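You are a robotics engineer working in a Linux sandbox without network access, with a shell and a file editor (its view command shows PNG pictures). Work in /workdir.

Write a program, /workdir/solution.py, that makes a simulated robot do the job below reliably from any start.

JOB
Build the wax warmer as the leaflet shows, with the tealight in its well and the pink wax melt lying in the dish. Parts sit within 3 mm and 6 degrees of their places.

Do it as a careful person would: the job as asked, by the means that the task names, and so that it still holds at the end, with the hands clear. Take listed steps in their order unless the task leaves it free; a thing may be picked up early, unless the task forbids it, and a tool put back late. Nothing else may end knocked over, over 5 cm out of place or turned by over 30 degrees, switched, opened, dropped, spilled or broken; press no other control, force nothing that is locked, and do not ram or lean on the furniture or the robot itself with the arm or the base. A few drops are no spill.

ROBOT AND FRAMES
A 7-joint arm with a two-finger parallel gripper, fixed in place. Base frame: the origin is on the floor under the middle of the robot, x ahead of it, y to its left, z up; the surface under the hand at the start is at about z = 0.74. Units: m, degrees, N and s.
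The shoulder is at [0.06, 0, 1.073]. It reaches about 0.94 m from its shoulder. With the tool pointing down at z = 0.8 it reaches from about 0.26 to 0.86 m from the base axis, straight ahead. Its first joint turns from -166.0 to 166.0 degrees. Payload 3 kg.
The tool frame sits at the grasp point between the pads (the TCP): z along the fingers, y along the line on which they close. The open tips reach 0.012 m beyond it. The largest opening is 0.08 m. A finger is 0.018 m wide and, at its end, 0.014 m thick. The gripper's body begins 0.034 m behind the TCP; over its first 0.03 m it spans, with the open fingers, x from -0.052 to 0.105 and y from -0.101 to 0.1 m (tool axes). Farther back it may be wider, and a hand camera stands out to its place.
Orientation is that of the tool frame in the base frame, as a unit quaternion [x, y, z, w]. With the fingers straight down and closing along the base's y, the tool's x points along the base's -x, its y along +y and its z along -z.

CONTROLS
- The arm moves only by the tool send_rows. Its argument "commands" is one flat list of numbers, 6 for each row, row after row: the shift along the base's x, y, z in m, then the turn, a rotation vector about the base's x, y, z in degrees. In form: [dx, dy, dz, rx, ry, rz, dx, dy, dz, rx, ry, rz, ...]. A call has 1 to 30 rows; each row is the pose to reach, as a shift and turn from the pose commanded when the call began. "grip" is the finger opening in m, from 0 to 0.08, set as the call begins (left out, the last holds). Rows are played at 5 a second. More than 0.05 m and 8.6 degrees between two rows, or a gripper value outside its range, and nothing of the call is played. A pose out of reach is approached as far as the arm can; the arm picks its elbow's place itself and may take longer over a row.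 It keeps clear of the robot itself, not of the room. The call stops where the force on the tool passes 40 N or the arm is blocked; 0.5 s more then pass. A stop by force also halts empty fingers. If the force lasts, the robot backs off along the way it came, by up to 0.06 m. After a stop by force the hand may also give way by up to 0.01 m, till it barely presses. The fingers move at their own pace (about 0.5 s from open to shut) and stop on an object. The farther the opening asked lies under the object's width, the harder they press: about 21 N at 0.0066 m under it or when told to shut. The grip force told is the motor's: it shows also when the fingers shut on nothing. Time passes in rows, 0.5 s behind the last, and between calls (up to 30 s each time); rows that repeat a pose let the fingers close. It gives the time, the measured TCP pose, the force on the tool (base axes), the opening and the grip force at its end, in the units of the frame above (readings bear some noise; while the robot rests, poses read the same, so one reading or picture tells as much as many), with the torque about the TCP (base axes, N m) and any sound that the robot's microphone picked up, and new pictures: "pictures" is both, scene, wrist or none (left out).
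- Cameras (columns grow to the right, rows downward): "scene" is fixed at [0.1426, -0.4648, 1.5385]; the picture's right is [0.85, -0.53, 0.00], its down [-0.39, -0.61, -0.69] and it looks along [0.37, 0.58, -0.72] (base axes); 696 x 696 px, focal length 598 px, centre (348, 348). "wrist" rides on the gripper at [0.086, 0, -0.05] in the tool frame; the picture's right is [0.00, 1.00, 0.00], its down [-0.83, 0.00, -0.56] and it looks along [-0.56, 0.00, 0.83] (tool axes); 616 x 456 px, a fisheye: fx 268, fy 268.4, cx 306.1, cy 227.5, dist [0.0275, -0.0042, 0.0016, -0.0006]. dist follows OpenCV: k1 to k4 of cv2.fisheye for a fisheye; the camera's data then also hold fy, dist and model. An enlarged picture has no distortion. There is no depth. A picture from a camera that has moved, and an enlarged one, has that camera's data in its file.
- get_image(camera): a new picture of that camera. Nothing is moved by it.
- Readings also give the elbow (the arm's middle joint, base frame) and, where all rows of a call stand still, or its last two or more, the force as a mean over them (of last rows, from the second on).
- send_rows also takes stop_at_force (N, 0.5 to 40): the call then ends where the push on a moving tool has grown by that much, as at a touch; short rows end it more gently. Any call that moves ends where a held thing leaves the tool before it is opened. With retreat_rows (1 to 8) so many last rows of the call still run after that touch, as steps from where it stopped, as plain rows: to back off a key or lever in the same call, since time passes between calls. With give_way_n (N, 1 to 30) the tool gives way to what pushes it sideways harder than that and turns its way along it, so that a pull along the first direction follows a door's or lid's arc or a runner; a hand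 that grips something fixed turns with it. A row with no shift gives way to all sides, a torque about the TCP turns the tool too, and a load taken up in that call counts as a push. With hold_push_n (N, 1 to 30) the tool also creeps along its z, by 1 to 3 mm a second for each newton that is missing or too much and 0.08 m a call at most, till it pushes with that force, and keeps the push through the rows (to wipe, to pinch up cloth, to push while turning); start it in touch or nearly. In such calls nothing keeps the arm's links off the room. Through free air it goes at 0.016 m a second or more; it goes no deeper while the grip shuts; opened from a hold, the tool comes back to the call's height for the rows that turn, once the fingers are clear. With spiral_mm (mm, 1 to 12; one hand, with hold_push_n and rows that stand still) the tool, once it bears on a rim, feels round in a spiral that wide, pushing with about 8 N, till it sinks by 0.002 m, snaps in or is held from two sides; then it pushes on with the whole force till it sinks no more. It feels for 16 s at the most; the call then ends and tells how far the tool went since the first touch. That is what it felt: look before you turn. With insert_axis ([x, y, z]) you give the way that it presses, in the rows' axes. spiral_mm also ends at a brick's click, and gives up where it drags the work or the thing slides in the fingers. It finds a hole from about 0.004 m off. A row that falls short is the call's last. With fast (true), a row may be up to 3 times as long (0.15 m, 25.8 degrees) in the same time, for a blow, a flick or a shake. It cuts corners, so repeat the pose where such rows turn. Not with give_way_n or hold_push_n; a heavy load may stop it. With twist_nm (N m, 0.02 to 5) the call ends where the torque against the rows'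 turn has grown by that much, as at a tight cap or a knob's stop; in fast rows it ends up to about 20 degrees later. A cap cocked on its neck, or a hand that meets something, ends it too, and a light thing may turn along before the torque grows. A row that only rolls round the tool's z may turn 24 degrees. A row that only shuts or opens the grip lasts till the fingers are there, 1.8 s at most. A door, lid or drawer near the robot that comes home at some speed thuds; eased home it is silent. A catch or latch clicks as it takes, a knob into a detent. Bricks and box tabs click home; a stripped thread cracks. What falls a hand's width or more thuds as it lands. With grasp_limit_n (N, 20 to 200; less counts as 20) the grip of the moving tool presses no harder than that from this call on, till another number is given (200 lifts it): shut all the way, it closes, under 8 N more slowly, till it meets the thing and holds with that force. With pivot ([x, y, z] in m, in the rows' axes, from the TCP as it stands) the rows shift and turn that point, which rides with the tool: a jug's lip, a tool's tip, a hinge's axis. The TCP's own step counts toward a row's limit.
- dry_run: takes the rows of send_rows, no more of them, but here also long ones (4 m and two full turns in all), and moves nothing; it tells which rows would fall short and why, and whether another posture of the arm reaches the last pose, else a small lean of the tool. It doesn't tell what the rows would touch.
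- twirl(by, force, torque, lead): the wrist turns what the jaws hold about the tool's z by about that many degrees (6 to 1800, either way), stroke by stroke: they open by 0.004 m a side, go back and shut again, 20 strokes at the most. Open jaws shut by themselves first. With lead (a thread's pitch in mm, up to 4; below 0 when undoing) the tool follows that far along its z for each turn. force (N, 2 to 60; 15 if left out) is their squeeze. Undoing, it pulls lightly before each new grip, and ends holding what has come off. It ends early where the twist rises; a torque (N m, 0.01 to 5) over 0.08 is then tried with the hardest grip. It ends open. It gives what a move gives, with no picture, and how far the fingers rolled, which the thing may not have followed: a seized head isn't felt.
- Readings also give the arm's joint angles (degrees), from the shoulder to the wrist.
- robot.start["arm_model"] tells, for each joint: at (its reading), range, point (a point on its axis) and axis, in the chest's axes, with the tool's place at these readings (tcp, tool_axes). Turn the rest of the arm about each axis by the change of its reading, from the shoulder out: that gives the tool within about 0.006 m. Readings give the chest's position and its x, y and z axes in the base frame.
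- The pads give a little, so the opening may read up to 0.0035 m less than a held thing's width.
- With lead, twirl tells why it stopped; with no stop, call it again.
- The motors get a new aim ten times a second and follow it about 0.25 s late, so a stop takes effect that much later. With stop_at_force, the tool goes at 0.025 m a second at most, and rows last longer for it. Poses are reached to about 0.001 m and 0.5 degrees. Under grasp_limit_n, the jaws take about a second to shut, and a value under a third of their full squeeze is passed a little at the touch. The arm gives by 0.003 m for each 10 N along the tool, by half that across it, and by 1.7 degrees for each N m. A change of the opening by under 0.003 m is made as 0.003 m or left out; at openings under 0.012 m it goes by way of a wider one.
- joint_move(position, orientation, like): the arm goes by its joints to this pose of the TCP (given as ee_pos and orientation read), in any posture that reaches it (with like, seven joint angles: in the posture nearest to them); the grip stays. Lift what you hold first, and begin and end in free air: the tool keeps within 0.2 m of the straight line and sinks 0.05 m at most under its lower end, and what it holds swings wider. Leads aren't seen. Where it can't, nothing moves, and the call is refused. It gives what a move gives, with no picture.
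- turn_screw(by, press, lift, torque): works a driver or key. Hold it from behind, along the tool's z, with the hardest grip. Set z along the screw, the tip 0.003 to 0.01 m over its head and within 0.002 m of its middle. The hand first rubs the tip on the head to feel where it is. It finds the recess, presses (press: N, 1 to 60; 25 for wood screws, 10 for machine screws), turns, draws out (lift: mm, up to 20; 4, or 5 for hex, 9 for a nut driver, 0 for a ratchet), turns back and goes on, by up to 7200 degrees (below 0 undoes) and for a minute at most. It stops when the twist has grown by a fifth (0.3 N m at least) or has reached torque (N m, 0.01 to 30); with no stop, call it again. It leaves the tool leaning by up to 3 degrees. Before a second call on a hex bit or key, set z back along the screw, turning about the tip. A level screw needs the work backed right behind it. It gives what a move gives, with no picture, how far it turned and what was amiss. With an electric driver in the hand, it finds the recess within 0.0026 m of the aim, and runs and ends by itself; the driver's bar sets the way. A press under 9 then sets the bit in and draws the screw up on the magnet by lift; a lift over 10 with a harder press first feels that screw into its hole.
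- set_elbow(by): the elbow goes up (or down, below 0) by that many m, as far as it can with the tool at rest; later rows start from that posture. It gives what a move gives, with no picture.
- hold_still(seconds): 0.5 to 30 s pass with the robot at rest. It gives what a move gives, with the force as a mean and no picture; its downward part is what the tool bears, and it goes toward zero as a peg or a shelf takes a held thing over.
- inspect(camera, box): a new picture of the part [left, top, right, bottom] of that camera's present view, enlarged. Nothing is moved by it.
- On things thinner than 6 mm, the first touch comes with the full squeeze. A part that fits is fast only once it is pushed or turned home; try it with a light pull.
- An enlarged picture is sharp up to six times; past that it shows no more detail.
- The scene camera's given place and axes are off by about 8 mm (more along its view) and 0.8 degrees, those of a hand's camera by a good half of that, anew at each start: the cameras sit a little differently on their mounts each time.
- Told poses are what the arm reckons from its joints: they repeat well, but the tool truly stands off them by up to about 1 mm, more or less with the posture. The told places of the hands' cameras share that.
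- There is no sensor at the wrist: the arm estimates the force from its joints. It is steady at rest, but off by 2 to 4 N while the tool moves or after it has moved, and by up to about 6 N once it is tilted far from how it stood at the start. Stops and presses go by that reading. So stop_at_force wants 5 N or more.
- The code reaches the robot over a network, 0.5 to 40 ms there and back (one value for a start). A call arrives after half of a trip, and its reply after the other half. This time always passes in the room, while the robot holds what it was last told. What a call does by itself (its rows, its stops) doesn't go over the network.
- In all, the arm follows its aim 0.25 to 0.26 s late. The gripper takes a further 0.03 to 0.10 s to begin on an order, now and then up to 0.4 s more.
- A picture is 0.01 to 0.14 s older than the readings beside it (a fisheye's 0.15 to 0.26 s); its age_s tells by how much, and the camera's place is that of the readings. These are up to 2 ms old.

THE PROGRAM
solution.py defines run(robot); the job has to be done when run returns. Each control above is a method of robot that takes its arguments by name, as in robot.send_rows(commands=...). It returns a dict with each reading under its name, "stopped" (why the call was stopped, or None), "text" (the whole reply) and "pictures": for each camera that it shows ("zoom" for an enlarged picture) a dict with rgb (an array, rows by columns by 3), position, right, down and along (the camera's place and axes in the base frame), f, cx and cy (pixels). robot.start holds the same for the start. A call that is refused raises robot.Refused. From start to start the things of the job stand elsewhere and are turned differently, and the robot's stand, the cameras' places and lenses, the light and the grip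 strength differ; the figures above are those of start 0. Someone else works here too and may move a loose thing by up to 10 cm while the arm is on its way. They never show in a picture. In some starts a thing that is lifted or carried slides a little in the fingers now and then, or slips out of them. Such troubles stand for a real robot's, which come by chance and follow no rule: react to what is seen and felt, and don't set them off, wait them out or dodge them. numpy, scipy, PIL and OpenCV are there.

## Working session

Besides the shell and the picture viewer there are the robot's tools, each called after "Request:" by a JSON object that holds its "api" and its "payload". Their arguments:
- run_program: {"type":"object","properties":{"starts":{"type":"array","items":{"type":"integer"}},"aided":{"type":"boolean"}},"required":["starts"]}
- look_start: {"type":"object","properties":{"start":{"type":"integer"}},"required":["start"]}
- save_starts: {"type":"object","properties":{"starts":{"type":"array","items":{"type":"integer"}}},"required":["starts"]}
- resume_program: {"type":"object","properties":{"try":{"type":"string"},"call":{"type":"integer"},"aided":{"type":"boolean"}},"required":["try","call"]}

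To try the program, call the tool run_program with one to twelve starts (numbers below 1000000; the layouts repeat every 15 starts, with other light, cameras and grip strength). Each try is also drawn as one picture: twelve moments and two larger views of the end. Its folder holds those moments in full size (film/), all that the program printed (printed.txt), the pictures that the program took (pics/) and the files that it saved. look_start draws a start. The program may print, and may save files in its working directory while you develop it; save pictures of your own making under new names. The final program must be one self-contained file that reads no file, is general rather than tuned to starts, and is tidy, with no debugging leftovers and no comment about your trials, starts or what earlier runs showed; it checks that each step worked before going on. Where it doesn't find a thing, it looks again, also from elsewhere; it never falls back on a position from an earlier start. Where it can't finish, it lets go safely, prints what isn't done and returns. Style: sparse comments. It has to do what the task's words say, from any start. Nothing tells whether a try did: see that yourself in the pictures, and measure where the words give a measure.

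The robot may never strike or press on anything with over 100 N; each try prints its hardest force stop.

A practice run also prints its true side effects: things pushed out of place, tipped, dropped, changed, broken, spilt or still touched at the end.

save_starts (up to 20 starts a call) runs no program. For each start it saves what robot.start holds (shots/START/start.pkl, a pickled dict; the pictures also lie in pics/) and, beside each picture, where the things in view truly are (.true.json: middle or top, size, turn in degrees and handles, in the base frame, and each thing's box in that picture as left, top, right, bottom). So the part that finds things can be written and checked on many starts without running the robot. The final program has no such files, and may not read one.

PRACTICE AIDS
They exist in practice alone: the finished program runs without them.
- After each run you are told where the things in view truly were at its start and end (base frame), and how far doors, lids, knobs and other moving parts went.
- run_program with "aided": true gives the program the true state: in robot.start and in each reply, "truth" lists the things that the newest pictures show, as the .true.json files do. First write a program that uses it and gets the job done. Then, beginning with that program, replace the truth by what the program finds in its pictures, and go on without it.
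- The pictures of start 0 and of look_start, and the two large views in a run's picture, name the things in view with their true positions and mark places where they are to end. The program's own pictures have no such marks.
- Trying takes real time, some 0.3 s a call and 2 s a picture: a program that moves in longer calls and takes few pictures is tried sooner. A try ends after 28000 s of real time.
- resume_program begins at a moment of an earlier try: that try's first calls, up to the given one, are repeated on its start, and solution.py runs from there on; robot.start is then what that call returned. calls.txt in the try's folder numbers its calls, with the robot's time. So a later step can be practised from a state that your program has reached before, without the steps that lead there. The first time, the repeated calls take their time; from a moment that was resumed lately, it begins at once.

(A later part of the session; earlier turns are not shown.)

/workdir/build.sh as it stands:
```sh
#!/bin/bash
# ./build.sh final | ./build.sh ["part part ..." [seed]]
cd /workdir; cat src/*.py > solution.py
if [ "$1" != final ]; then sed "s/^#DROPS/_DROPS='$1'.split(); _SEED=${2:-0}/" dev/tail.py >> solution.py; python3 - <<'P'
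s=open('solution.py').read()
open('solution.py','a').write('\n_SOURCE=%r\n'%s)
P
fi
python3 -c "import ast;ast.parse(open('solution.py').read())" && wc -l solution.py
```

```bash
cd /workdir && cat src/a_geometry.py src/d_arm.py src/e_eyes.py
```

```text
"""Builds the wax warmer: tealight, three posts, ring, dish, wax melt, in the leaflet's order."""
import copy
import itertools
from collections import namedtuple
from contextlib import suppress

import cv2
import numpy as np
from numpy.linalg import inv, norm
from scipy.optimize import least_squares, minimize
from scipy.spatial.transform import Rotation

# Lengths are in m, angles in degrees. A part's frame sits in the middle of its underside, z up.
TABLE = 0.74
FOOT_R, FOOT_H, WELL_R, WELL_DEPTH = 0.065, 0.022, 0.0196, 0.006
HOLE_CIRCLE, HOLE_R, HOLE_DEPTH = 0.046, 0.0061, 0.015
POST_R, POST_BEVEL, POST_SHOULDER, POST_H = 0.006, 0.0008, 0.077, 0.085
RING_R, RING_BORE, RING_H, RING_HOLE_R = 0.057, 0.0317, 0.006, 0.0044
REST_L, REST_H, RAIL_W, RAIL_OFFSET = 0.12, 0.012, 0.01, 0.03
TEALIGHT_R, TEALIGHT_H, WAX_R = 0.019, 0.016, 0.0182
MELT_R, MELT_H = 0.017, 0.017
DISH_R, DISH_BORE, DISH_H, DISH_SEAT, DISH_FLOOR, DISH_FLARE = 0.0417, 0.0379, 0.0285, 0.009, 0.0115, 15.0
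HOLDER_SIZE, HOLDER_PITCH, HOLDER_DEPTH = (0.14, 0.045, 0.022), 0.045, 0.016
LEAFLET_W, LEAFLET_L, LEAFLET_LEAN, LEAFLET_DEPTH = 0.42, 0.305, 60.0, 0.2
FINGER_TIP = 0.012
UP = np.array([0.0, 0.0, 1.0])

# Outer shapes as (radius, height) pairs.
PROFILES = {
    'foot': [(FOOT_R, 0), (FOOT_R, FOOT_H)],
    'tealight': [(TEALIGHT_R, 0), (TEALIGHT_R, TEALIGHT_H)],
    'post': [(POST_R, 0), (POST_R, POST_SHOULDER), (0.004, 0.082), (0.0023, POST_H)],
    'ring': [(RING_R, 0), (RING_R, RING_H)],
    'dish': [(0.031, 0), (0.0358, 0.007), (DISH_R, DISH_H - 0.001), (DISH_R - 0.0006, DISH_H)],
    'melt': [(MELT_R, 0), (MELT_R, MELT_H)],
}


def ramp(x, low, high):
    return np.clip((x - low) / (high - low), 0, 1)


def unit(v):
    return v / np.maximum(norm(v, axis=-1, keepdims=True), 1e-12)


def wrap(angle, period=360.0):
    return (angle + period / 2) % period - period / 2


def heading(angle):
    a = np.radians(angle)
    return np.stack([np.cos(a), np.sin(a), np.zeros_like(a)], -1)


def azimuth(v):
    return np.degrees(np.arctan2(v[..., 1], v[..., 0]))


def pose(p=(0, 0, 0), R=np.eye(3)):
    T = np.eye(4)
    T[:3, :3], T[:3, 3] = R, p
    return T


def shift(x=0.0, y=0.0, z=0.0):
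    return pose((x, y, z))


def turn(axis, angle):
    return pose(R=Rotation.from_euler(axis, angle, degrees=True).as_matrix())


def nudge(x):
    return pose(x[:3], Rotation.from_rotvec(x[3:6], degrees=True).as_matrix())


def upright(p, yaw=0.0):
    return pose(p) @ turn('z', yaw)


def pointing(axis):
    return pose(R=rotation_between(UP, axis).as_matrix())


def at_height(T, z):
    return shift(z=z - T[2, 3]) @ T


def apply(T, points):
    return np.asarray(points) @ T[:3, :3].T + T[:3, 3]


def place_of(T):
    return T[..., :3, 3]


def yaw_of(T):
    return float(azimuth(T[:3, 0]))


def lean_of(T):
    return float(angle_between(T[:3, 2], UP))


def gap(A, B):
    return float(norm(place_of(A) - place_of(B)))


def angle_between(a, b):
    return np.degrees(np.arccos(np.clip(np.sum(a * b, -1), -1, 1)))


def rotation_between(a, b):
    axis = np.cross(a, b)
    return Rotation.from_rotvec(unit(axis) * np.arctan2(norm(axis), a @ b))


def circle(radius, z, n=48):
    return heading(np.arange(n) * 360.0 / n) * radius + UP * z


def solid(profile, n=48):
    return np.vstack([circle(r, z, n) for r, z in profile])


def box(xs, ys, zs, step=1.0):
    """Points on the faces of a box."""
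    axes = [np.linspace(a, b, int(np.ceil(abs(b - a) / step)) + 1) for a, b in (xs, ys, zs)]
    points = np.stack(np.meshgrid(*axes), -1).reshape(-1, 3)
    return points[np.any((points == points.min(0)) | (points == points.max(0)), axis=1)]


def kind(name):
    return name.rstrip('123')


def body_of(name, T):
    if name in ('holder', 'rest'):
        x, y, z = HOLDER_SIZE if name == 'holder' else (REST_L, 2 * RAIL_OFFSET + RAIL_W, REST_H)
        return apply(T, box((-x / 2, x / 2), (-y / 2, y / 2), (0, z)))
    return apply(T, solid(PROFILES[kind(name)], 24))


def half_height(name):
    return body_of(name, np.eye(4))[:, 2].max() / 2


def middle_of(name, T):
    return apply(T, UP * half_height(name))


def end_for_end(name, T):
    return T @ shift(z=2 * half_height(name)) @ turn('y', 180)


def bottom_of(name, T):
    return float(body_of(name, T)[:, 2].min())


def top_of(name, T):
    return float(body_of(name, T)[:, 2].max())


def hole_places(z):
    return heading(np.arange(3) * 120.0) * HOLE_CIRCLE + UP * z


def slot_places():
    return np.array([[i * HOLDER_PITCH, 0, HOLDER_SIZE[2] - HOLDER_DEPTH] for i in (-1, 0, 1)])


def finger_blocks(opening, step=1.0):
    inner = opening / 2
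    return [box((-x, x), (side * (inner + y0), side * (inner + y1)), zs, step) for side in (-1, 1)
            for x, y0, y1, zs in ((0.009, 0, 0.014, (-0.008, FINGER_TIP)),
                                  (0.010, 0.005, 0.021, (-0.018, -0.006)),
                                  (0.0105, 0.003, 0.027, (-0.04, -0.018)))]


def leaflet_points(u, s):
    """Places on the printed face, in the frame at the middle of its lower edge (y points back)."""
    u, s = np.broadcast_arrays(np.asarray(u, float), np.asarray(s, float))
    lean = np.radians(LEAFLET_LEAN)
    return np.stack([u, s * np.cos(lean), s * np.sin(lean)], -1)


class Trouble(Exception):
    """A step did not work; it may be tried again."""


class Dropped(Trouble):
    """The load left the fingers."""


class Blocked(Trouble):
    """The arm was stopped on its way."""


class Hemmed(Trouble):
    """There is no room to take a part where it lies."""


class Missed(Trouble):
    """Taking or setting down did not work in this pose of the tool."""

    def __init__(self, message, tool):
        super().__init__(message)
        self.tool = tool


DOWN = pose(R=np.diag([-1.0, 1.0, -1.0]))


def tilted(tilt):
    """The tool pointing down; a positive tilt lowers the camera's side."""
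    return turn('y', -tilt) @ DOWN


def tip_depth(tilt):
    return FINGER_TIP * np.cos(np.radians(tilt)) + 0.009 * abs(np.sin(np.radians(tilt)))


def pad_frame(tool):
    """The middle of the pads, turned about their closing line so that z points down."""
    return tool @ shift(z=0.004) @ turn('y', np.degrees(np.arctan2(-tool[2, 0], -tool[2, 2])))


def spun(angles):
    return np.array([turn('z', a) for a in angles])


def turn_size(A, B):
    return np.degrees(np.arccos(np.clip((np.sum(A[..., :3, :3] * B[..., :3, :3], (-2, -1)) - 1) / 2, -1, 1)))


class Arm:
    def __init__(self, robot):
        self.robot = robot
        self.note(robot.start)
        self.aim = self.tool
        self.least_width = None
        model = robot.start['arm_model']
        points, axes = np.array(model['point']), np.array(model['axis'])
        self.shoulder = np.array(robot.start['chest position']) + points[0]
        self.upper, self.fore = norm(points[3] - points[0]), norm(points[4] - points[3])
        self.crook = np.arccos(unit(points[4] - points[3]) @ unit(axes[4]))
        to_tool = np.array(model['tcp']) - points[4]
        self.drop = to_tool @ model['tool_axes'][2]
        self.offset = np.sqrt(to_tool @ to_tool - self.drop ** 2)
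        self.roll_range = model['range'][6]

    def note(self, reading):
        self.reading = reading
        self.tool = pose(reading['ee_pos'], Rotation.from_quat(reading['orientation']).as_matrix())
        self.opening = reading['grip_width']

    @property
    def roll(self):
        return float(self.posture(self.aim)[3])

    def posture(self, tools):
        """With the elbow up: how stretched the arm is, and about the angles of its last three joints."""
        z = tools[..., :3, 2]
        knuckle = place_of(tools) - z * self.drop
        outward = unit((knuckle - self.shoulder) * [1, 1, 0])
        forearm = outward
        for _ in range(5):
            back = -unit(forearm - z * np.sum(forearm * z, -1, keepdims=True))
            span = knuckle + back * self.offset - self.shoulder
            length = norm(span, axis=-1, keepdims=True)
            along = span / length
            below = unit(along * along[..., 2:] - UP)
            cosine = (length ** 2 + self.fore ** 2 - self.upper ** 2) / (2 * length * self.fore)
            angle = np.arccos(np.clip(cosine, -1, 1)) + self.crook
            forearm = along * np.cos(angle) + below * np.sin(angle)
        bend = unit(z - forearm * np.sum(forearm * z, -1, keepdims=True))
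        swivel = angle_between(bend, below * np.cos(angle) - along * np.sin(angle))
        flex = angle_between(forearm, z)
        x = tools[..., :3, 0]
        roll = np.degrees(np.arctan2(np.sum(np.cross(back, x) * z, -1), np.sum(back * x, -1)))
        middle = np.mean(self.roll_range)
        return length[..., 0] / (self.upper + self.fore), swivel, flex, middle + wrap(roll - middle)

    def strain(self, tools):
        """How awkward these poses are for the arm; infinite where it cannot take them."""
        stretch, swivel, flex, roll = self.posture(tools)
        spare = np.minimum(roll - self.roll_range[0], self.roll_range[1] - roll)
        cost = (6 * ramp(stretch, 0.955, 0.993) ** 2 + 3 * (1 - ramp(spare, 8, 35)) + abs(roll) / 200
                + 3 * (1 - ramp(flex, 5, 18)) + 3 * ramp(swivel, 50, 130))
        return np.where((stretch < 0.993) & (stretch > 0.4) & (spare > 8) & (swivel < 130), cost, np.inf)

    def line(self, start, goal):
        """Closely spaced poses to the goal, turning the way that the last joint allows."""
        swings = [rotation_between(-UP, T[:3, 2]) for T in (start, goal)]
        yaws = [azimuth(-s.inv().apply(T[:3, 0])) for s, T in zip(swings, (start, goal))]
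        rolls = self.posture(np.array([start, goal]))[3]
        swept = wrap(azimuth(place_of(goal) - self.shoulder) - azimuth(place_of(start) - self.shoulder))
        expected = swept - (rolls[1] - rolls[0])
        spin = wrap(yaws[1] - yaws[0])
        if abs(spin) > 25:
            spin = expected + wrap(spin - expected)
        a, b = (s.as_rotvec() for s in swings)
        n = int(np.ceil(max(gap(start, goal) / 0.01, (abs(spin) + np.degrees(norm(b - a))) / 4, 1)))
        t = np.arange(1, n + 1)[:, None] / n
        poses = np.tile(np.eye(4), (n, 1, 1))
        poses[:, :3, 3] = place_of(start) + t * (place_of(goal) - place_of(start))
        poses[:, :3, :3] = (Rotation.from_rotvec(a + t * (b - a))
                            * Rotation.from_euler('z', yaws[0] + t * spin, degrees=True)).as_matrix() @ DOWN[:3, :3]
        return poses

    def send(self, poses, **options):
        """Plays these poses as rows; tells whether the call ran to its end."""
        start, poses = self.aim, np.asarray(poses)
        turns = Rotation.from_matrix(poses[:, :3, :3] @ start[:3, :3].T).as_rotvec(degrees=True)
        rows = np.c_[place_of(poses) - place_of(start), turns]
        self.note(self.robot.send_rows(commands=[round(float(v), 6) for v in rows.ravel()], **options))
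        stopped = self.reading['stopped']
        self.aim = poses[-1]
        way = place_of(self.aim) - place_of(start)
        if stopped and "row's line" in stopped and turn_size(start, self.aim) < 1:
            along = unit(way) * ((place_of(self.tool) - place_of(start)) @ unit(way))
            self.aim = pose(place_of(start) + along, start[:3, :3])
        elif stopped or 'hold_push_n' in options or gap(self.tool, self.aim) > 0.004:
            self.aim = self.tool
        elif not options:
            # Takes up, bit by bit, a lasting offset between the pose asked and the pose reached.
            self.aim = pose((place_of(self.tool) - place_of(self.aim)) * [0.25, 0.25, 0]) @ self.aim
        if self.least_width and (self.opening < self.least_width or stopped and 'left the tool' in stopped):
            self.least_width = None
            raise Dropped('it slipped out of the fingers')
        return not stopped

    def follow(self, path, speed=0.2, **options):
        """Goes along closely spaced poses, starting and ending gently."""
        path = np.concatenate([self.aim[None], path])
        moves = norm(np.diff(place_of(path), axis=0), axis=1) / (speed / 5)
        turns = turn_size(path[1:], path[:-1]) / min(8.0, 50 * speed)
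        done = np.r_[0, np.cumsum(np.maximum(np.maximum(moves, turns), 1e-6))]
        n = int(np.ceil(done[-1])) + (2 if done[-1] > 1.5 else 0)
        pace = np.minimum(1, np.minimum(np.arange(1, n + 1), np.arange(n, 0, -1)) / 2.0)
        rows = []
        for mark in np.cumsum(pace) / pace.sum() * done[-1]:
            i = min(np.searchsorted(done, mark), len(done) - 1)
            part = (mark - done[i - 1]) / (done[i] - done[i - 1])
            step = inv(path[i - 1]) @ path[i]
            turned = Rotation.from_matrix(step[:3, :3]).as_rotvec(degrees=True)
            rows.append(path[i - 1] @ nudge(np.r_[place_of(step), turned] * part))
        if 'stop_at_force' not in options:
            rows += rows[-1:] * 2
        while rows:
            swept = np.cumsum(turn_size(np.array(rows), np.array([self.aim] + rows[:-1])))
            count = min(30, max(1, int(np.searchsorted(swept, 120))))
            if not self.send(rows[:count], **options):
                return False
            rows = rows[count:]
        return True

    def move(self, goal, speed=0.1, **options):
        if not self.follow(self.line(self.aim, goal), speed, **options):
            raise Blocked(self.reading['stopped'])

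    def feel(self, goal, force=7.0, speed=0.05):
        """Goes slowly towards the goal, up to a touch; tells how far short it ended."""
        self.follow(self.line(self.aim, goal), speed, stop_at_force=force)
        return gap(goal, self.aim)

    def rise(self, height, speed=0.1):
        self.move(shift(z=height) @ self.aim, speed)

    def rest(self, rows=2, **options):
        self.send([self.aim] * rows, **options)

    def open(self, opening):
        self.least_width = None
        self.rest(2, grip=float(np.clip(opening, 0, 0.08)))

    def shut(self, squeeze=30):
        self.rest(5, grip=0.0, grasp_limit_n=squeeze)


HAND = np.vstack([
    box((-0.03, 0.03), (-0.101, 0.101), (-0.05, -0.036), 0.01),
    box((-0.032, 0.032), (-0.104, 0.104), (-0.125, -0.06), 0.03),
    box((-0.052, -0.035), (-0.03, 0.03), (-0.1, -0.045), 0.015),
    apply(shift(0.0935, 0, -0.0605) @ turn('y', -34), box((-0.016, 0.016), (-0.016, 0.016), (-0.014, 0.014), 0.011)),
    np.linspace([0.08, 0, -0.075], [0.045, 0, -0.11], 4),
    solid([(0.05, -0.13), (0.06, -0.17), (0.09, -0.2), (0.09, -0.27)], 12),
])


class Column(namedtuple('Column', 'name middle yaw half radius top')):
    """Stands on a rectangle of these half sides, widened all round by the radius."""

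    def distance(self, points):
        x, y = points[..., 0] - float(self.middle[0]), points[..., 1] - float(self.middle[1])
        if any(self.half):
            c, s, _ = heading(self.yaw)
            x, y = np.maximum(abs(x * c + y * s) - self.half[0], 0), np.maximum(abs(y * c - x * s) - self.half[1], 0)
        return np.hypot(x, y) - self.radius


class World:
    """Where things stand, and how much room they leave the hand."""

    def __init__(self):
        self.poses, self.parents = {}, {}
        self.leaflet = None
        self.held = None

    def put(self, name, T):
        if name in self.poses:
            change = T @ inv(self.poses[name])
            for child in [c for c, parent in self.parents.items() if parent == name]:
                self.poses[child] = change @ self.poses[child]
        self.poses[name] = T

    def attach(self, name, T, parent):
        self.poses[name], self.parents[name] = T, parent

    def forget(self, name):
        self.poses.pop(name, None)
        self.parents.pop(name, None)

    def columns(self):
        """The upright columns that enclose the things."""
        for name, T in self.poses.items():
            body = body_of(name, T)
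            if name in ('holder', 'rest'):
                half = apply(inv(T), body).max(0)[:2]
                yield Column(name, place_of(T), yaw_of(T), half, 0.001, body[:, 2].max())
            elif kind(name) == 'post' and lean_of(T) > 8:
                for p in apply(T, np.linspace(0.005, POST_H - 0.005, 8)[:, None] * UP):
                    yield Column(name, p, 0.0, (0, 0), POST_R + 0.001, p[2] + POST_R)
            else:
                middle = body.mean(0)
                yield Column(name, middle, 0.0, (0, 0), norm((body - middle)[:, :2], axis=1).max(), body[:, 2].max())

    def clearance(self, points, ignoring=None):
        """How far these places are from the nearest thing, seen from above."""
        apart = np.min([column.distance(points) for column in self.columns() if column.name != ignoring], 0)
        if self.leaflet is not None:
            p = apply(inv(self.leaflet), points)
            apart = np.minimum(apart, np.maximum(-p[..., 1], abs(p[..., 0]) - LEAFLET_W / 2))
        return apart

    def hides(self, point, eyes):
        """Whether a wide thing stands between the point and each of these places."""
        sight = point + (eyes - point)[:, None] * np.linspace(0.2, 1, 9)[:, None]
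        hidden = np.zeros(len(eyes), bool)
        for column in self.columns():
            if column.radius > 0.03 and column.distance(point) > 0:
                hidden |= np.any((column.distance(sight) < 0.012) & (sight[..., 2] < column.top), axis=1)
        return hidden

    def tallest(self, start, goal):
        """The highest top near the way between two poses."""
        way = np.linspace(place_of(start), place_of(goal), 20)
        tops = [column.top for column in self.columns() if column.distance(way).min() < 0.15]
        return max(tops, default=TABLE + FOOT_H)

    def fallen(self, name, place):
        """The highest that a part could come to rest if it fell here."""
        reach = PROFILES[kind(name)][-1][0]
        tops = [column.top for column in self.columns()
                if kind(name) != 'post' and column.name != name and column.distance(place) < reach]
        return upright([place[0], place[1], max(tops, default=TABLE)])

    def hang(self, tool, opening):
        """How far the hand and its load reach below the grasp point."""
        load = [body_of(*self.held)] if self.held else []
        return -float((np.vstack([HAND] + finger_blocks(opening) + load) @ tool[2, :3]).min())

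    def room(self, tools, opening, touching=(), load=True):
        """Least distance from the hand to anything; fingers and load may meet the things named in touching."""
        near = finger_blocks(opening, 0.009)
        if self.held and load:
            near.append(body_of(*self.held))
        local = np.vstack([HAND] + near).astype(np.float32)
        tools = np.asarray(tools, np.float32)
        points = local @ tools[:, :3, :3].swapaxes(1, 2) + tools[:, None, :3, 3]

        def checked(name):
            return points[:, :len(HAND)] if name in touching else points
        room = checked('table')[..., 2].min(1) - TABLE
        low, high = points.min((0, 1)), points.max((0, 1))
        for column in self.columns():
            away = np.maximum(low - column.middle, column.middle - high)[:2].max() - column.radius - norm(column.half)
            if away < 0.05 and low[2] - column.top < 0.05:
                p = checked(column.name)
                room = np.minimum(room, np.maximum(column.distance(p), p[..., 2] - column.top).min(1))
        if self.leaflet is not None:
            p = apply(inv(self.leaflet).astype(np.float32), points)
            c, s, _ = heading(LEAFLET_LEAN)
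            outside = np.max([p[..., 2] * c - p[..., 1] * s, abs(p[..., 0]) - LEAFLET_W / 2,
                              p[..., 1] - LEAFLET_DEPTH, p[..., 2] - LEAFLET_L * s], 0)
            room = np.minimum(room, outside.min(1) - 0.004)
        return np.minimum(room, 0.05)


class Eyes:
    """The cameras, with the correction of the hand camera's mount."""

    def __init__(self, robot, arm):
        self.robot, self.arm = robot, arm
        self.lens = View(robot.start['pictures']['wrist'])
        self.told_mount = inv(arm.tool) @ self.lens.told
        self.mount = np.eye(4)
        self.offset = np.zeros(3)
        self.margin = 0.004
        self.table_colour = None

    @property
    def camera(self):
        return self.arm.tool @ self.told_mount @ self.mount

    def view(self, picture):
        view = View(picture, self.table_colour)
        view.tool = self.arm.tool
        self.correct(view)
        return view.without_hand(view.tool, self.arm.opening, self.margin)

    def correct(self, view):
        view.T = pose(-self.offset) @ view.told @ self.mount

    def wide(self):
        return self.view(self.robot.get_image(camera='wrist')['pictures']['wrist'])

    def scene(self):
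        return View(self.robot.get_image(camera='scene')['pictures']['scene'])

    def close_up(self, points, margin=0.008):
        pixels = self.lens.project(points, self.camera)
        border = margin * self.lens.focal[0] / norm(np.mean(points, 0) - place_of(self.camera))
        middle = (pixels.min(0) + pixels.max(0)) / 2
        half = np.maximum(np.ptp(pixels, axis=0) / 2 + border, 55)
        low, high = np.maximum(middle - half, 0), np.minimum(middle + half, self.lens.size)
        corner = np.maximum(abs(low - self.lens.centre), abs(high - self.lens.centre))
        if np.any(high - low < 50) or norm(corner) > 0.95 * self.lens.focal[0]:
            return self.wide()
        reply = self.robot.inspect(camera='wrist', box=[int(v) for v in np.r_[low, high]])
        return self.view(reply['pictures']['zoom'])

    def calibrate(self, fits):
        """Finds the mount under which several views of the foot agree; gives the foot's pose."""
        tools = np.array([fit.view.tool for fit in fits])
        terms = np.vstack([np.c_[T[:3, :3], np.eye(3, 2)] for T in tools])
        levers = np.array([place_of(fit.view.told) for fit in fits]) - place_of(tools)
        self.offset[:2] = np.linalg.lstsq(terms, levers.ravel(), rcond=None)[0][3:]
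        foot = upright(np.r_[fits[-1].T[:2, 3], TABLE], yaw_of(fits[-1].T))
        spread = np.r_[[0.004] * 3, [0.6] * 3, 0.02, 0.02, 0.0005, 5.0, np.tile([0.0004] * 3 + [0.08] * 3, len(fits))]

        def unpack(u):
            x = u * spread
            return nudge(x[:6]), foot @ upright(x[6:9], x[9]), x[10:].reshape(-1, 6)

        def errors(u):
            mount, T, slack = unpack(u)
            out = [u]
            for fit, s in zip(fits, slack):
                same = T @ turn('z', 120 * round(wrap(yaw_of(fit.T) - yaw_of(T)) / 120))
                error = fit.misfit(same @ nudge(s), pose(-self.offset) @ fit.view.told @ mount)[fit.inliers]
                out.append(error / (0.4 * np.sqrt(len(error) / 30)))
            return np.concatenate(out)
        result = least_squares(errors, np.zeros(len(spread)))
        self.mount, foot, slack = unpack(result.x)
        self.margin = 0.0012
        return foot, float(abs(slack[:, :3]).max())
```

```bash
cd /workdir && ./build.sh "post1 post3 melt" 31 && cat dev/rec.sh && cat dev/tail.py
```

```text
2362 solution.py
#!/bin/bash
# recovery digest
for d in "$@"; do for r in /workdir/runs/$d*; do echo "== ${r##*/} $(grep ^cpu $r/trace.txt)"; grep -E "MOVED|CRASH|TROUBLE|SAID|DROP|^survey|^put_down|^push|^drag|^centre_melt|^touch|^make_room|examined|sound|left the|blocked" $r/trace.txt | tail -n +2 | grep -v "Dropped it" | sed 's/  MOVED \(.*\) \[.*\] \(\[.*\]\) [-0-9.]* \(.*\)/  MOVED \1 \2 \3/; s/ on purpose row//; s/    examined/   ex/' | cut -c1-${W:-130} | uniq -c | sed 's/^ *1 //; s/^ *//' | head -${N:-40}; done; done


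# ---- development tracing ----
import pickle as _pk, sys as _sys, traceback as _tb, time as _time
np.set_printoptions(precision=1, suppress=True, linewidth=200)
_LOG=[]; _FITS=[]; _TRACE=[]; _print=print
def _say(*a): _flush(); _TRACE.append(' '.join(str(x) for x in a))
def print(*a): _say('SAID',*a); _print(*a)
def _mm(T): return '%s lean %.1f yaw %.0f'%(place_of(T)*1e3,lean_of(T),yaw_of(T))
def _things(r):
    t=r.get('truth')
    return [] if not t else (t['things'] if isinstance(t,dict) else t)
_NAMES={'warmer foot':'foot','tealight':'tealight','dish ring':'ring','wax dish':'dish','wax melt':'melt','post holder':'holder','brass post':'post'}
_H=dict(foot=.022,tealight=.016,ring=.006,dish=.029,melt=.017,holder=.022,post=.085)
def _png(a): return cv2.imencode('.png',np.asarray(a))[1].tobytes()
class _Rec:
    def __init__(s,r): s.r=r; s.start=r.start; s.Refused=r.Refused; s.keep('start',{},r.start); s.truth={t['name']:t for t in _things(r.start)}; s.p=r.start['ee_pos']
    def keep(s,n,k,rep):
        c=dict(rep); c['pictures']={a:dict(p,rgb=_png(p['rgb'])) for a,p in rep.get('pictures',{}).items()}
        for p in rep.get('pictures',{}).values(): p['call']=len(_LOG)
        _LOG.append((n,k,c))
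    def __getattr__(s,n):
        f=getattr(s.r,n)
        def g(**k):
            if n=='send_rows' and _HOOK and 'stop_at_force' not in k and len(k['commands'])>=48:
                R=np.reshape(k['commands'],(-1,6)); j=max(1,min(len(R)-3,int(_HOOK.pop()*len(R))))
                f(commands=R[:j].ravel().tolist()); f(commands=(R[j:j+2]-R[j-1]).ravel().tolist(),grip=min(.08,s.w+_OPEN[0])); rep=f(commands=[0.]*18,grip=0.); rep['stopped']='dropped on purpose'; _say('DROP on purpose row',j,len(R))
            else: rep=f(**k)
            s.keep(n,k,rep); s.w=rep.get('grip_width',.08) if 'grip_width' in rep else getattr(s,'__dict__').get('w',.08)
            for t in _things(rep):
                if t['name']=='brass post' or n=='send_rows': continue
                o=s.truth.get(t['name']); s.truth[t['name']]=t
                if o and (norm(np.subtract(o['centre'],t['centre']))>.003 or abs(wrap(o['yaw']-t['yaw']))>4) and norm(np.subtract(t['centre'],s.p))>.09 and t['name']!='ring rest': _say('  MOVED',t['name'],o['centre'],t['centre'],o['yaw'],t['yaw'],t['tilt'])
            s.p=rep.get('ee_pos',s.p)
            if 'wrist_force' in rep and n not in('inspect','get_image'):
                o={a:b for a,b in k.items() if a not in('commands','insert_axis')}
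                ex=[l for l in rep['text'].split('\n') if l.split(':')[0] not in('time','ee_pos','orientation','wrist_force','ft_torque','grip_width','finger_force','joint angles','elbow','chest position','chest axes',"joints allow a turn about the tool's z of") and 'mean' not in l and not l.startswith('truth')]
                _say('  #%d t%.0f %s'%(len(_LOG)-1,rep['time'],'rows%d'%(len(k['commands'])//6) if 'commands' in k else n),o or '',np.array(rep['ee_pos'])*1e3,'F',np.array(rep['wrist_force']),'w%.1f'%(rep['grip_width']*1e3),' | '.join(ex).replace('the force on the tool changed by as much as was asked','force').replace("; the commanded pose now lies on the row's line, as far along as the tool got",'').replace('; the commanded pose is now the measured one','')[:300])
            return rep
        return g
_view0=View.__init__
def _view(s,picture,*a,**k): _view0(s,picture,*a,**k); s.call=picture.get('call',0)
View.__init__=_view
_fit0=Fit.__init__
def _fit(s,view,model,guess,*a,**k):
    _fit0(s,view,model,guess,*a,**k)
    fr_=_sys._getframe(1); who=fr_.f_code.co_name
    while 'name' not in fr_.f_locals and (fr_.f_code.co_name.startswith('<') or fr_.f_code.co_name in ('fit','best_fit')): fr_=fr_.f_back
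    who=fr_.f_code.co_name
    while 'name' not in fr_.f_locals and fr_.f_code.co_name!='calibrate' and fr_.f_back: fr_=fr_.f_back
    nm=kind(fr_.f_locals.get('name','foot'))
    if who=='measure_post_end' and guess[2,3]<.7625: nm='foot'
    fr=a[2] if who=='measure_load' else None
    rel=' d%s'%((place_of(s.T)-place_of(guess))*1e3) if fr is None else ' inhand d%s r%s'%((place_of(inv(fr)@s.T)-place_of(inv(fr)@guess))*1e3,Rotation.from_matrix((inv(fr)@s.T@inv(guess)@fr)[:3,:3]).as_rotvec(degrees=True))
    tr=[t for t in _things(_LOG[view.call][2]) if _NAMES.get(t['name'])==nm]; t=None
    if tr:
        c=apply(s.T,[0,0,_H[nm]/2]); t=min(tr,key=lambda t:norm(c-t['centre'])); rel+=' ERR%s tilt%s'%((c-t['centre'])*1e3,t['tilt'])
        if fr is not None: rel+=' TRUE%s'%((apply(inv(fr),t['centre'])-apply(inv(fr)@guess,[0,0,_H[nm]/2]))*1e3)
    s.line=('    fit%d @%d %s %s %s q%.2f e%.2f n%d %s%s'%(len(_FITS),view.call,who,nm,'zoom' if view.dist is None else 'wide',s.quality,s.evenness,s.count,_mm(s.T),rel))
    _FITS.append(dict(call=view.call,name=nm,who=who,guess=guess,args=a,kw=k,T=s.T,camera=view.T,free=_png(view.free),colour=view.table_colour,q=s.quality,truth=t,
                      points=np.vstack([e[0] for e in model(apply(inv(s.T),view.eye))]),bad=s.pixels[~s.inliers] if s.count else []))
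    _PEND.append(s)
Fit.__init__=_fit
_PEND=[]
def _flush():
    best={}
    for s in _PEND:
        key=(s.view.call,s.line.split()[3],s.line.split()[2]=='measure_load'); n=best.get(key,(0,None))
        best[key]=(n[0]+1,s if n[1] is None or getattr(s,'chosen',0) or (not getattr(n[1],'chosen',0) and (s.evenness>n[1].evenness+.1 if key[2] else s.count>n[1].count+3)) else n[1])
    _PEND.clear()
    for n,s in best.values(): _TRACE.append(s.line+(' x%d'%n if n>1 else ''))
_jf0=joint_fit
def joint_fit(views,model,guess,middle,*a):
    n=len(_PEND); m=len(_FITS); r=_jf0(views,model,guess,middle,*a); del _PEND[n:]; del _FITS[m:-2]
    c=apply(r[1],[0,0,middle]); tr=[t for v in views for t in _things(_LOG[v.call][2])]; t=min(tr,key=lambda t:norm(c-t['centre'])) if tr else None
    if r[0]>.5: _say('    joint fit%d %.2f %s'%(len(_FITS)-2,r[0],_mm(r[1])),'' if t is None else '%s ERR%s tilt%s'%(t['name'],(c-t['centre'])*1e3,t['tilt']))
    return r
_tr0=Trouble.__init__
def _tr(s,*a): _tr0(s,*a); _say('TROUBLE',type(s).__name__,*a)
Trouble.__init__=_tr
def _wrap(cls,n):
    f=getattr(cls,n)
    def g(s,*a,**k):
        _say(n,*[x for x in a if isinstance(x,str) or isinstance(x,list) and x and isinstance(x[0],str)])
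        r=f(s,*a,**k)
        if n=='take_stock': _say('   ',{a:[int(x) for x in place_of(T)*1e3] for a,T in s.world.poses.items()},'leaflet',None if s.world.leaflet is None else _mm(s.world.leaflet))
        if n=='calibrate': _say('    offset',s.eyes.offset*1e3,'mount',place_of(s.eyes.mount)*1e3,Rotation.from_matrix(s.eyes.mount[:3,:3]).as_rotvec(degrees=True)*10,_mm(s.world.poses['foot']))
        if n=='examine': _say('    examined',r,_mm(s.world.poses[a[0]]) if r else '')
        return r
    setattr(cls,n,g)
for _n in ('survey','take_stock','calibrate','find','pick','line_up','confirm','recover','put_down','examine','move_clear','push','drag','centre_melt','touch_down','make_room'):
    if hasattr(Builder,_n): _wrap(Builder,_n)
_HOOK=[]; _OPEN=[.02]; _DROPS=[]; _RNG=[]
_pick0=Builder.pick
def _pick(s,name):
    _pick0(s,name)
    if not _RNG: _RNG.append(np.random.default_rng(int(abs(_LOG[0][2]['pictures']['scene']['position'][0])*1e5)+_SEED))
    if name in _DROPS and not askew(s.grip): _DROPS.remove(name); _HOOK.append(_RNG[0].uniform(.55,.95)); _OPEN[0]=.04 if name in('dish','ring') else .02
Builder.pick=_pick
_SEED=0
_mc0=Builder.move_clear
Builder.move_clear=lambda s,n: False if 'nopush' in _DROPS else _mc0(s,n)
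_inst0=Builder.install
def _inst(s,name):
    if 'stop_'+name in _DROPS: raise SystemExit
    if _STATE: s.table_places=np.mean(list(itertools.combinations_with_replacement(np.array(_STATE['places']),3)),axis=1)
    _inst0(s,name)
Builder.install=_inst
#DROPS
_STATE=None
#STATE
if _STATE:
    def _cal(s):
        s.eyes.offset=np.array(_STATE['offset'])/1e3; s.eyes.mount=nudge(np.r_[np.array(_STATE['mount'])/1e3,np.array(_STATE['rot'])/10]); s.eyes.margin=.0012
        s.eyes.table_colour=_STATE['colour']; w=s.world; w.leaflet=np.array(_STATE['leaflet'])
        for k,T in _STATE['poses'].items(): w.poses[k]=np.array(T)
        for k in _STATE['done']:
            for h,T in s.seats(k).items():
                if kind(k)!='post' or gap(T,w.poses[k])<.01: w.put(k,T); assert s.sits_right(k),k; break
        for k in ORDER:
            if k not in s.done and kind(k)=='post' and k!=_STATE['lost']: w.parents[k]='holder'
        s.lost.add(_STATE['lost']); s.middle=np.array(_STATE['middle'])
    Builder.calibrate=_cal; _ts=Builder.take_stock; Builder.take_stock=lambda s,v,n: v and _ts(s,v,n)
    _rec0=_Rec.__init__
    def _rec(s,r):
        st=dict(r.hold_still(seconds=.5)); st['pictures']={c:r.get_image(camera=c)['pictures'][c] for c in('scene','wrist')}; st['arm_model']=_STATE['arm_model']; st['chest position']=_STATE['chest']
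        class R:
            start=st
            def __getattr__(q,n): return getattr(r,n)
        _rec0(s,R())
    _Rec.__init__=_rec
_build0=Builder.build
def _build(s):
    try: _build0(s)
    except Trouble: raise
    except Exception: _say('CRASH',_tb.format_exc()[-900:]); raise
Builder.build=_build
_run=run
def run(robot):
    t0=_time.process_time()
    try: _run(_Rec(robot))
    except Trouble as e: print('Trouble',e)
    except SystemExit: pass
    except Exception: print(_tb.format_exc()[-600:])
    finally:
        _say('cpu %.0f calls %d'%(_time.process_time()-t0,len(_LOG)))
        if '_REPLAY' in globals(): _print('\n'.join(_TRACE))
        else: _pk.dump((_LOG,_FITS),open('log.pkl','wb')); open('source.txt','w').write(_SOURCE); open('trace.txt','w').write('\n'.join(_TRACE)+'\n')
```

Request:
{"api": "run_program", "payload": {"starts": [87,88,89,90,91,92,93,94], "aided": true}}

```text
start 87: the program ran to its end; ended at 520 s after 370 calls; force stops 0; side effects: none; picture: runs/048_start87/film.png
truly, at the start (base frame, m): warmer foot middle [0.447, 0.557, 0.751], turned -50.0 degrees; brass post middle [0.194, 0.696, 0.788], turned -28.0 degrees; brass post middle [0.234, 0.674, 0.788], turned -28.0 degrees; brass post middle [0.273, 0.653, 0.788], turned -28.0 degrees; tealight middle [0.291, 0.791, 0.748], turned -128.0 degrees; dish ring middle [0.528, 0.35, 0.755], turned -33.0 degrees; wax dish middle [0.737, 0.375, 0.755], turned -35.0 degrees; wax melt middle [0.348, 0.675, 0.748], turned 25.0 degrees; ring rest middle [0.528, 0.35, 0.746], turned -53.0 degrees
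truly, at the end (base frame, m): warmer foot middle [0.447, 0.557, 0.751], turned -50.0 degrees; brass post middle [0.455, 0.512, 0.789], turned -12.0 degrees; brass post middle [0.404, 0.573, 0.789], turned -89.0 degrees; tealight middle [0.447, 0.557, 0.764], turned -144.0 degrees; dish ring middle [0.447, 0.557, 0.827], turned -50.0 degrees; wax dish middle [0.447, 0.557, 0.836], turned -13.0 degrees; wax melt middle [0.447, 0.558, 0.841], turned -7.0 degrees; leaflet middle [0.656, 0.74, 0.873], turned -56.0 degrees; ring rest middle [0.528, 0.349, 0.746], turned -53.0 degrees; post holder middle [0.233, 0.674, 0.751], turned -29.0 degrees

start 88: the program ran to its end; ended at 363 s after 242 calls; force stops 0; side effects: none; picture: runs/048_start88/film.png
truly, at the start (base frame, m): warmer foot middle [0.626, 0.04, 0.751], turned 165.0 degrees; brass post middle [0.614, 0.291, 0.788], turned -91.0 degrees; brass post middle [0.612, 0.246, 0.788], turned -91.0 degrees; brass post middle [0.611, 0.201, 0.788], turned -91.0 degrees; tealight middle [0.461, 0.01, 0.748], turned -69.0 degrees; dish ring middle [0.525, -0.142, 0.755], turned -85.0 degrees; wax dish middle [0.62, -0.327, 0.755], turned -166.0 degrees; wax melt middle [0.531, 0.176, 0.748], turned -170.0 degrees; post holder middle [0.612, 0.246, 0.751], turned -91.0 degrees; ring rest middle [0.525, -0.142, 0.746], turned -105.0 degrees
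truly, at the end (base frame, m): warmer foot middle [0.626, 0.04, 0.751], turned 165.0 degrees; brass post middle [0.594, 0.073, 0.789], turned -116.0 degrees; brass post middle [0.614, -0.004, 0.789], turned -120.0 degrees; tealight middle [0.626, 0.04, 0.764], turned -69.0 degrees; dish ring middle [0.626, 0.041, 0.827], turned -76.0 degrees; wax dish middle [0.626, 0.04, 0.835], turned -132.0 degrees; wax melt middle [0.626, 0.042, 0.841], turned -161.0 degrees; leaflet middle [0.84, -0.04, 0.873], turned -85.0 degrees; post holder middle [0.612, 0.246, 0.751], turned -91.0 degrees; ring rest middle [0.519, -0.139, 0.746], turned -107.0 degrees

start 89: the program ran to its end; ended at 279 s after 190 calls; force stops 0; side effects: none; picture: runs/048_start89/film.png
truly, at the start (base frame, m): warmer foot middle [0.55, 0.093, 0.751], turned 47.0 degrees; brass post middle [0.554, 0.351, 0.788], turned -72.0 degrees; brass post middle [0.568, 0.308, 0.788], turned -72.0 degrees; brass post middle [0.582, 0.266, 0.788], turned -72.0 degrees; tealight middle [0.733, 0.116, 0.748], turned 39.0 degrees; dish ring middle [0.677, -0.133, 0.755], turned -99.0 degrees; wax dish middle [0.837, -0.219, 0.755], turned 2.0 degrees; wax melt middle [0.752, 0.214, 0.748], turned -68.0 degrees; post holder middle [0.568, 0.308, 0.751], turned -72.0 degrees
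truly, at the end (base frame, m): warmer foot middle [0.55, 0.093, 0.751], turned 47.0 degrees; brass post middle [0.517, 0.124, 0.79], turned -105.0 degrees; brass post middle [0.54, 0.048, 0.789], turned -122.0 degrees; tealight middle [0.55, 0.092, 0.764], turned 39.0 degrees; dish ring middle [0.55, 0.093, 0.827], turned -74.0 degrees; wax dish middle [0.549, 0.092, 0.836], turned 22.0 degrees; wax melt middle [0.55, 0.092, 0.842], turned -78.0 degrees; post holder middle [0.568, 0.308, 0.751], turned -72.0 degrees; ring rest middle [0.676, -0.133, 0.746], turned -119.0 degrees; leaflet middle [0.924, 0.119, 0.873], turned -91.0 degrees

start 90: the program ran to its end; ended at 328 s after 232 calls; force stops 0; side effects: none; picture: runs/048_start90/film.png
truly, at the start (base frame, m): warmer foot middle [0.61, 0.127, 0.751], turned -4.0 degrees; brass post middle [0.613, 0.353, 0.788], turned -92.0 degrees; brass post middle [0.611, 0.308, 0.788], turned -92.0 degrees; brass post middle [0.61, 0.263, 0.788], turned -92.0 degrees; tealight middle [0.399, 0.253, 0.748], turned -8.0 degrees; dish ring middle [0.54, -0.022, 0.755], turned -88.0 degrees; wax dish middle [0.624, -0.265, 0.755], turned -76.0 degrees; wax melt middle [0.711, 0.237, 0.748], turned -39.0 degrees
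truly, at the end (base frame, m): warmer foot middle [0.61, 0.127, 0.751], turned -4.0 degrees; brass post middle [0.569, 0.108, 0.789], turned -107.0 degrees; brass post middle [0.614, 0.173, 0.789], turned -52.0 degrees; dish ring middle [0.611, 0.128, 0.827], turned -124.0 degrees; wax dish middle [0.61, 0.127, 0.836], turned -36.0 degrees; wax melt middle [0.611, 0.128, 0.841], turned -72.0 degrees; ring rest middle [0.537, -0.02, 0.746], turned -109.0 degrees; post holder middle [0.611, 0.308, 0.751], turned -92.0 degrees; leaflet middle [0.867, 0.078, 0.873], turned -93.0 degrees

start 91: the program ran to its end; ended at 524 s after 337 calls; force stops 0; side effects: none; picture: runs/048_start91/film.png
truly, at the start (base frame, m): warmer foot middle [0.499, 0.612, 0.751], turned -40.0 degrees; brass post middle [0.31, 0.554, 0.788], turned -24.0 degrees; brass post middle [0.351, 0.536, 0.788], turned -24.0 degrees; brass post middle [0.392, 0.517, 0.788], turned -24.0 degrees; tealight middle [0.281, 0.698, 0.748], turned 176.0 degrees; dish ring middle [0.644, 0.466, 0.755], turned 2.0 degrees; wax dish middle [0.766, 0.358, 0.755], turned 133.0 degrees; wax melt middle [0.256, 0.808, 0.748], turned 23.0 degrees; post holder middle [0.351, 0.536, 0.751], turned -24.0 degrees
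truly, at the end (base frame, m): warmer foot middle [0.499, 0.612, 0.751], turned -40.0 degrees; brass post middle [0.515, 0.569, 0.789], turned -39.0 degrees; brass post middle [0.454, 0.62, 0.789], turned 6.0 degrees; tealight middle [0.499, 0.612, 0.764], turned 156.0 degrees; dish ring middle [0.499, 0.611, 0.827], turned 80.0 degrees; wax dish middle [0.499, 0.611, 0.835], turned 163.0 degrees; wax melt middle [0.499, 0.612, 0.841], turned 4.0 degrees; post holder middle [0.351, 0.536, 0.751], turned -24.0 degrees; ring rest middle [0.644, 0.466, 0.746], turned -18.0 degrees; leaflet middle [0.779, 0.734, 0.873], turned -43.0 degrees

start 92: the program ran to its end; ended at 546 s after 355 calls; force stops 0; side effects: none; picture: runs/048_start92/film.png
truly, at the start (base frame, m): warmer foot middle [0.319, 0.53, 0.751], turned -140.0 degrees; brass post middle [0.271, 0.796, 0.788], turned -50.0 degrees; brass post middle [0.3, 0.762, 0.788], turned -50.0 degrees; brass post middle [0.328, 0.727, 0.788], turned -50.0 degrees; tealight middle [0.184, 0.727, 0.748], turned 137.0 degrees; dish ring middle [0.5, 0.429, 0.755], turned -24.0 degrees; wax dish middle [0.625, 0.303, 0.755], turned -50.0 degrees; wax melt middle [0.382, 0.662, 0.748], turned -135.0 degrees; ring rest middle [0.5, 0.429, 0.746], turned -44.0 degrees
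truly, at the end (base frame, m): warmer foot middle [0.319, 0.53, 0.751], turned -140.0 degrees; brass post middle [0.273, 0.522, 0.789], turned -26.0 degrees; brass post middle [0.348, 0.494, 0.789], turned -41.0 degrees; brass post middle [0.335, 0.573, 0.789], turned -60.0 degrees; tealight middle [0.319, 0.53, 0.764], turned -11.0 degrees; dish ring middle [0.319, 0.529, 0.827], turned -20.0 degrees; wax dish middle [0.319, 0.529, 0.835], turned -10.0 degrees; wax melt middle [0.32, 0.53, 0.841], turned -129.0 degrees; ring rest middle [0.5, 0.429, 0.746], turned -44.0 degrees; post holder middle [0.3, 0.762, 0.751], turned -51.0 degrees; leaflet middle [0.604, 0.793, 0.873], turned -43.0 degrees

start 93: the program ran to its end; ended at 465 s after 316 calls; force stops 0; side effects: none; picture: runs/048_start93/film.png
truly, at the start (base frame, m): warmer foot middle [0.566, 0.191, 0.751], turned 132.0 degrees; brass post middle [0.527, 0.426, 0.788], turned -123.0 degrees; brass post middle [0.503, 0.389, 0.788], turned -123.0 degrees; brass post middle [0.478, 0.351, 0.788], turned -123.0 degrees; tealight middle [0.681, 0.488, 0.748], turned -67.0 degrees; dish ring middle [0.609, -0.002, 0.755], turned -74.0 degrees; wax dish middle [0.58, -0.191, 0.755], turned 6.0 degrees; wax melt middle [0.651, 0.32, 0.748], turned 22.0 degrees; ring rest middle [0.609, -0.002, 0.746], turned -94.0 degrees
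truly, at the end (base frame, m): warmer foot middle [0.566, 0.191, 0.751], turned 132.0 degrees; brass post middle [0.532, 0.16, 0.789], turned -128.0 degrees; brass post middle [0.556, 0.236, 0.789], turned -173.0 degrees; tealight middle [0.566, 0.19, 0.764], turned -27.0 degrees; dish ring middle [0.566, 0.191, 0.827], turned -108.0 degrees; wax dish middle [0.566, 0.19, 0.835], turned 57.0 degrees; wax melt middle [0.567, 0.19, 0.841], turned -104.0 degrees; ring rest middle [0.605, 0.0, 0.746], turned -95.0 degrees; post holder middle [0.503, 0.388, 0.751], turned -123.0 degrees; leaflet middle [0.891, 0.164, 0.873], turned -90.0 degrees

start 94: the program ran to its end; ended at 516 s after 330 calls; force stops 0; side effects: none; picture: runs/048_start94/film.png
truly, at the start (base frame, m): warmer foot middle [0.557, 0.088, 0.751], turned -4.0 degrees; brass post middle [0.685, 0.293, 0.788], turned -81.0 degrees; brass post middle [0.692, 0.248, 0.788], turned -81.0 degrees; brass post middle [0.699, 0.204, 0.788], turned -81.0 degrees; tealight middle [0.699, 0.015, 0.748], turned 11.0 degrees; dish ring middle [0.52, -0.069, 0.755], turned -74.0 degrees; wax dish middle [0.609, -0.322, 0.755], turned 98.0 degrees; wax melt middle [0.511, 0.232, 0.748], turned -165.0 degrees; ring rest middle [0.52, -0.069, 0.746], turned -94.0 degrees
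truly, at the end (base frame, m): warmer foot middle [0.558, 0.088, 0.751], turned -4.0 degrees; brass post middle [0.516, 0.068, 0.789], turned 27.0 degrees; brass post middle [0.596, 0.062, 0.789], turned -128.0 degrees; tealight middle [0.557, 0.088, 0.764], turned 21.0 degrees; dish ring middle [0.558, 0.088, 0.827], turned -124.0 degrees; wax dish middle [0.557, 0.088, 0.836], turned 150.0 degrees; wax melt middle [0.557, 0.087, 0.841], turned 148.0 degrees; ring rest middle [0.513, -0.067, 0.746], turned -96.0 degrees; post holder middle [0.692, 0.248, 0.751], turned -81.0 degrees; leaflet middle [0.897, 0.021, 0.873], turned -93.0 degrees
```

```bash
cd /workdir && N=30 dev/rec.sh 048
```

```text
== 048_start87 cpu 32 calls 365
MOVED tealight [0.369, 0.728, 0.748] -125.0 0
DROP 10 16
ex True [449.1 597.3 762. ] lean 0.0 yaw -0
DROP 13 20
ex False 
survey
3    ex False 
survey
3    ex False 
survey
3    ex False 
TROUBLE Trouble the post was not found
ex False 
survey
3    ex False 
survey
ex False 
ex True [404.8 547.1 762. ] lean 0.0 yaw -0
DROP 9 17
MOVED wax melt [0.367, 0.652, 0.748] 23.0 180
ex True [368.  651.8 740. ] lean 0.0 yaw -0
== 048_start88 cpu 30 calls 237
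DROP 8 14
ex True [658.2  83.5 762. ] lean 0.0 yaw -0
DROP 14 17
ex True [594.  72. 747.] lean 0.1 yaw 15
#142 t214 rows14  [614.3 -71.9 865.5] F [ 0.  -0.2  0.3] w0.0 stopped in row 8: the held thing left the tool
MOVED dish ring [0.621, -0.103, 0.75] -127.0 7
ex True [ 621.  -103.9  746.8] lean 7.1 yaw 0
DROP 11 14
MOVED wax melt [0.62, 0.05, 0.841] -160.0 0
ex True [620.2  48.6 832.5] lean 0.0 yaw 0
centre_melt
drag melt
== 048_start89 cpu 22 calls 185
DROP 11 14
ex True [594.4 105.4 747.2] lean 0.0 yaw 17
DROP 14 17
ex True [517.3 124.1 747.1] lean 0.0 yaw 17
DROP 13 16
MOVED wax melt [0.56, 0.098, 0.842] -77.0 0
ex True [560.7  98.6 831.8] lean 0.0 yaw -36
centre_melt
drag melt
== 048_start90 cpu 29 calls 227
DROP 12 15
ex True [649.2 101.7 747.2] lean 0.1 yaw -35
DROP 11 18
ex True [577.6 158.2 762. ] lean 0.0 yaw 0
DROP 9 13
MOVED wax melt [0.701, 0.236, 0.748] -72.0 0
ex True [701.6 235.9 740. ] lean 0.0 yaw -0
== 048_start91 cpu 43 calls 332
DROP 10 16
ex True [524.9 670.8 767.8] lean 107.9 yaw -33
#76 t123 rows8  [535.8 692.4 795.5] F [-0.9  0.9  0.4] w0.0 stopped in row 8: the held thing left the tool
ex True [525.6 662.7 770.3] lean 109.6 yaw -32
put_down
touch_down
ex True [236.4 703.7 746. ] lean 90.0 yaw -0
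put_down
touch_down
#120 t204 rows23  [342.8 674.3 840.5] F [-0.7  2.2  0.7] w0.0 stopped in row 22: the held thing left the tool
ex True [351. 675. 746.] lean 90.0 yaw -12
put_down
touch_down
ex True [294.3 680.8 740. ] lean 0.0 yaw -0
DROP 10 16
ex True [495.4 568.4 762. ] lean 0.0 yaw 0
DROP 15 18
MOVED wax melt [0.489, 0.62, 0.841] 4.0 0
ex True [488.3 619.9 832.4] lean 0.0 yaw -90
centre_melt
drag melt
== 048_start92 cpu 50 calls 350
ex True [318.1 529.6 756.6] lean 0.0 yaw -155
DROP 8 14
ex True [332.1 607.6 740. ] lean 0.0 yaw 0
touch_down
DROP 11 18
MOVED wax melt [0.392, 0.67, 0.748] -128.0 0
ex False 
survey
ex True [344.  695.3 746. ] lean 90.0 yaw -53
put_down
touch_down
ex True [219.6 750.5 746. ] lean 90.0 yaw -150
put_down
touch_down
ex True [228.6 662.5 740. ] lean 0.0 yaw -0
DROP 7 13
MOVED wax melt [0.374, 0.675, 0.748] -89.0 0
ex False 
survey
ex True [373.  675.8 740. ] lean 0.0 yaw 26
== 048_start93 cpu 34 calls 311
DROP 12 16
ex True [611.5 177.5 759.8] lean 24.2 yaw -2
#74 t117 rows8  [610.6 176.5 857.1] F [-1.2  1.3 -0.4] w0.0 stopped in row 8: the held thing left the tool
ex False 
survey
ex True [610.7 176.9 747.3] lean 0.0 yaw -18
DROP 11 18
ex False 
survey
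ex False 
ex True [530.7 218.5 762. ] lean 0.0 yaw -0
DROP 8 13
MOVED wax melt [0.61, 0.263, 0.748] -74.0 180
ex False 
survey
ex True [610.7 263.5 740. ] lean 0.0 yaw -0
TROUBLE Missed the melt could not be lined up
put_down
touch_down
MOVED wax melt [0.587, -0.193, 0.748] -144.0 180
ex True [ 587.4 -193.7  740. ] lean 0.0 yaw -0
== 048_start94 cpu 44 calls 325
DROP 13 16
ex True [595.7  61.3 747.2] lean 0.1 yaw -34
DROP 16 19
ex True [516.5  67.8 762. ] lean 0.0 yaw 0
2 touch_down
#139 t221 rows19  [619.2 -42.8 955.9] F [ 0.5 -1.   1. ] w0.0 heard: thud | stopped in row 9: the held thing left the tool
ex True [623.8 -55.1 746. ] lean 90.0 yaw 136
put_down
touch_down
ex True [659.  -98.3 746. ] lean 90.0 yaw -120
put_down
touch_down
#182 t301 rows9  [ 669.7 -112.6  848.4] F [-0.3  2.   0. ] w0.0 stopped in row 5: the held thing left the tool
ex True [688.3 -97.3 746. ] lean 90.0 yaw 154
put_down
touch_down
ex True [ 594.8 -188.4  740. ] lean 0.0 yaw -0
DROP 12 15
MOVED wax melt [0.555, 0.098, 0.841] 148.0 0
ex True [555.5  97.2 831.8] lean 0.0 yaw -39
centre_melt
drag melt
```

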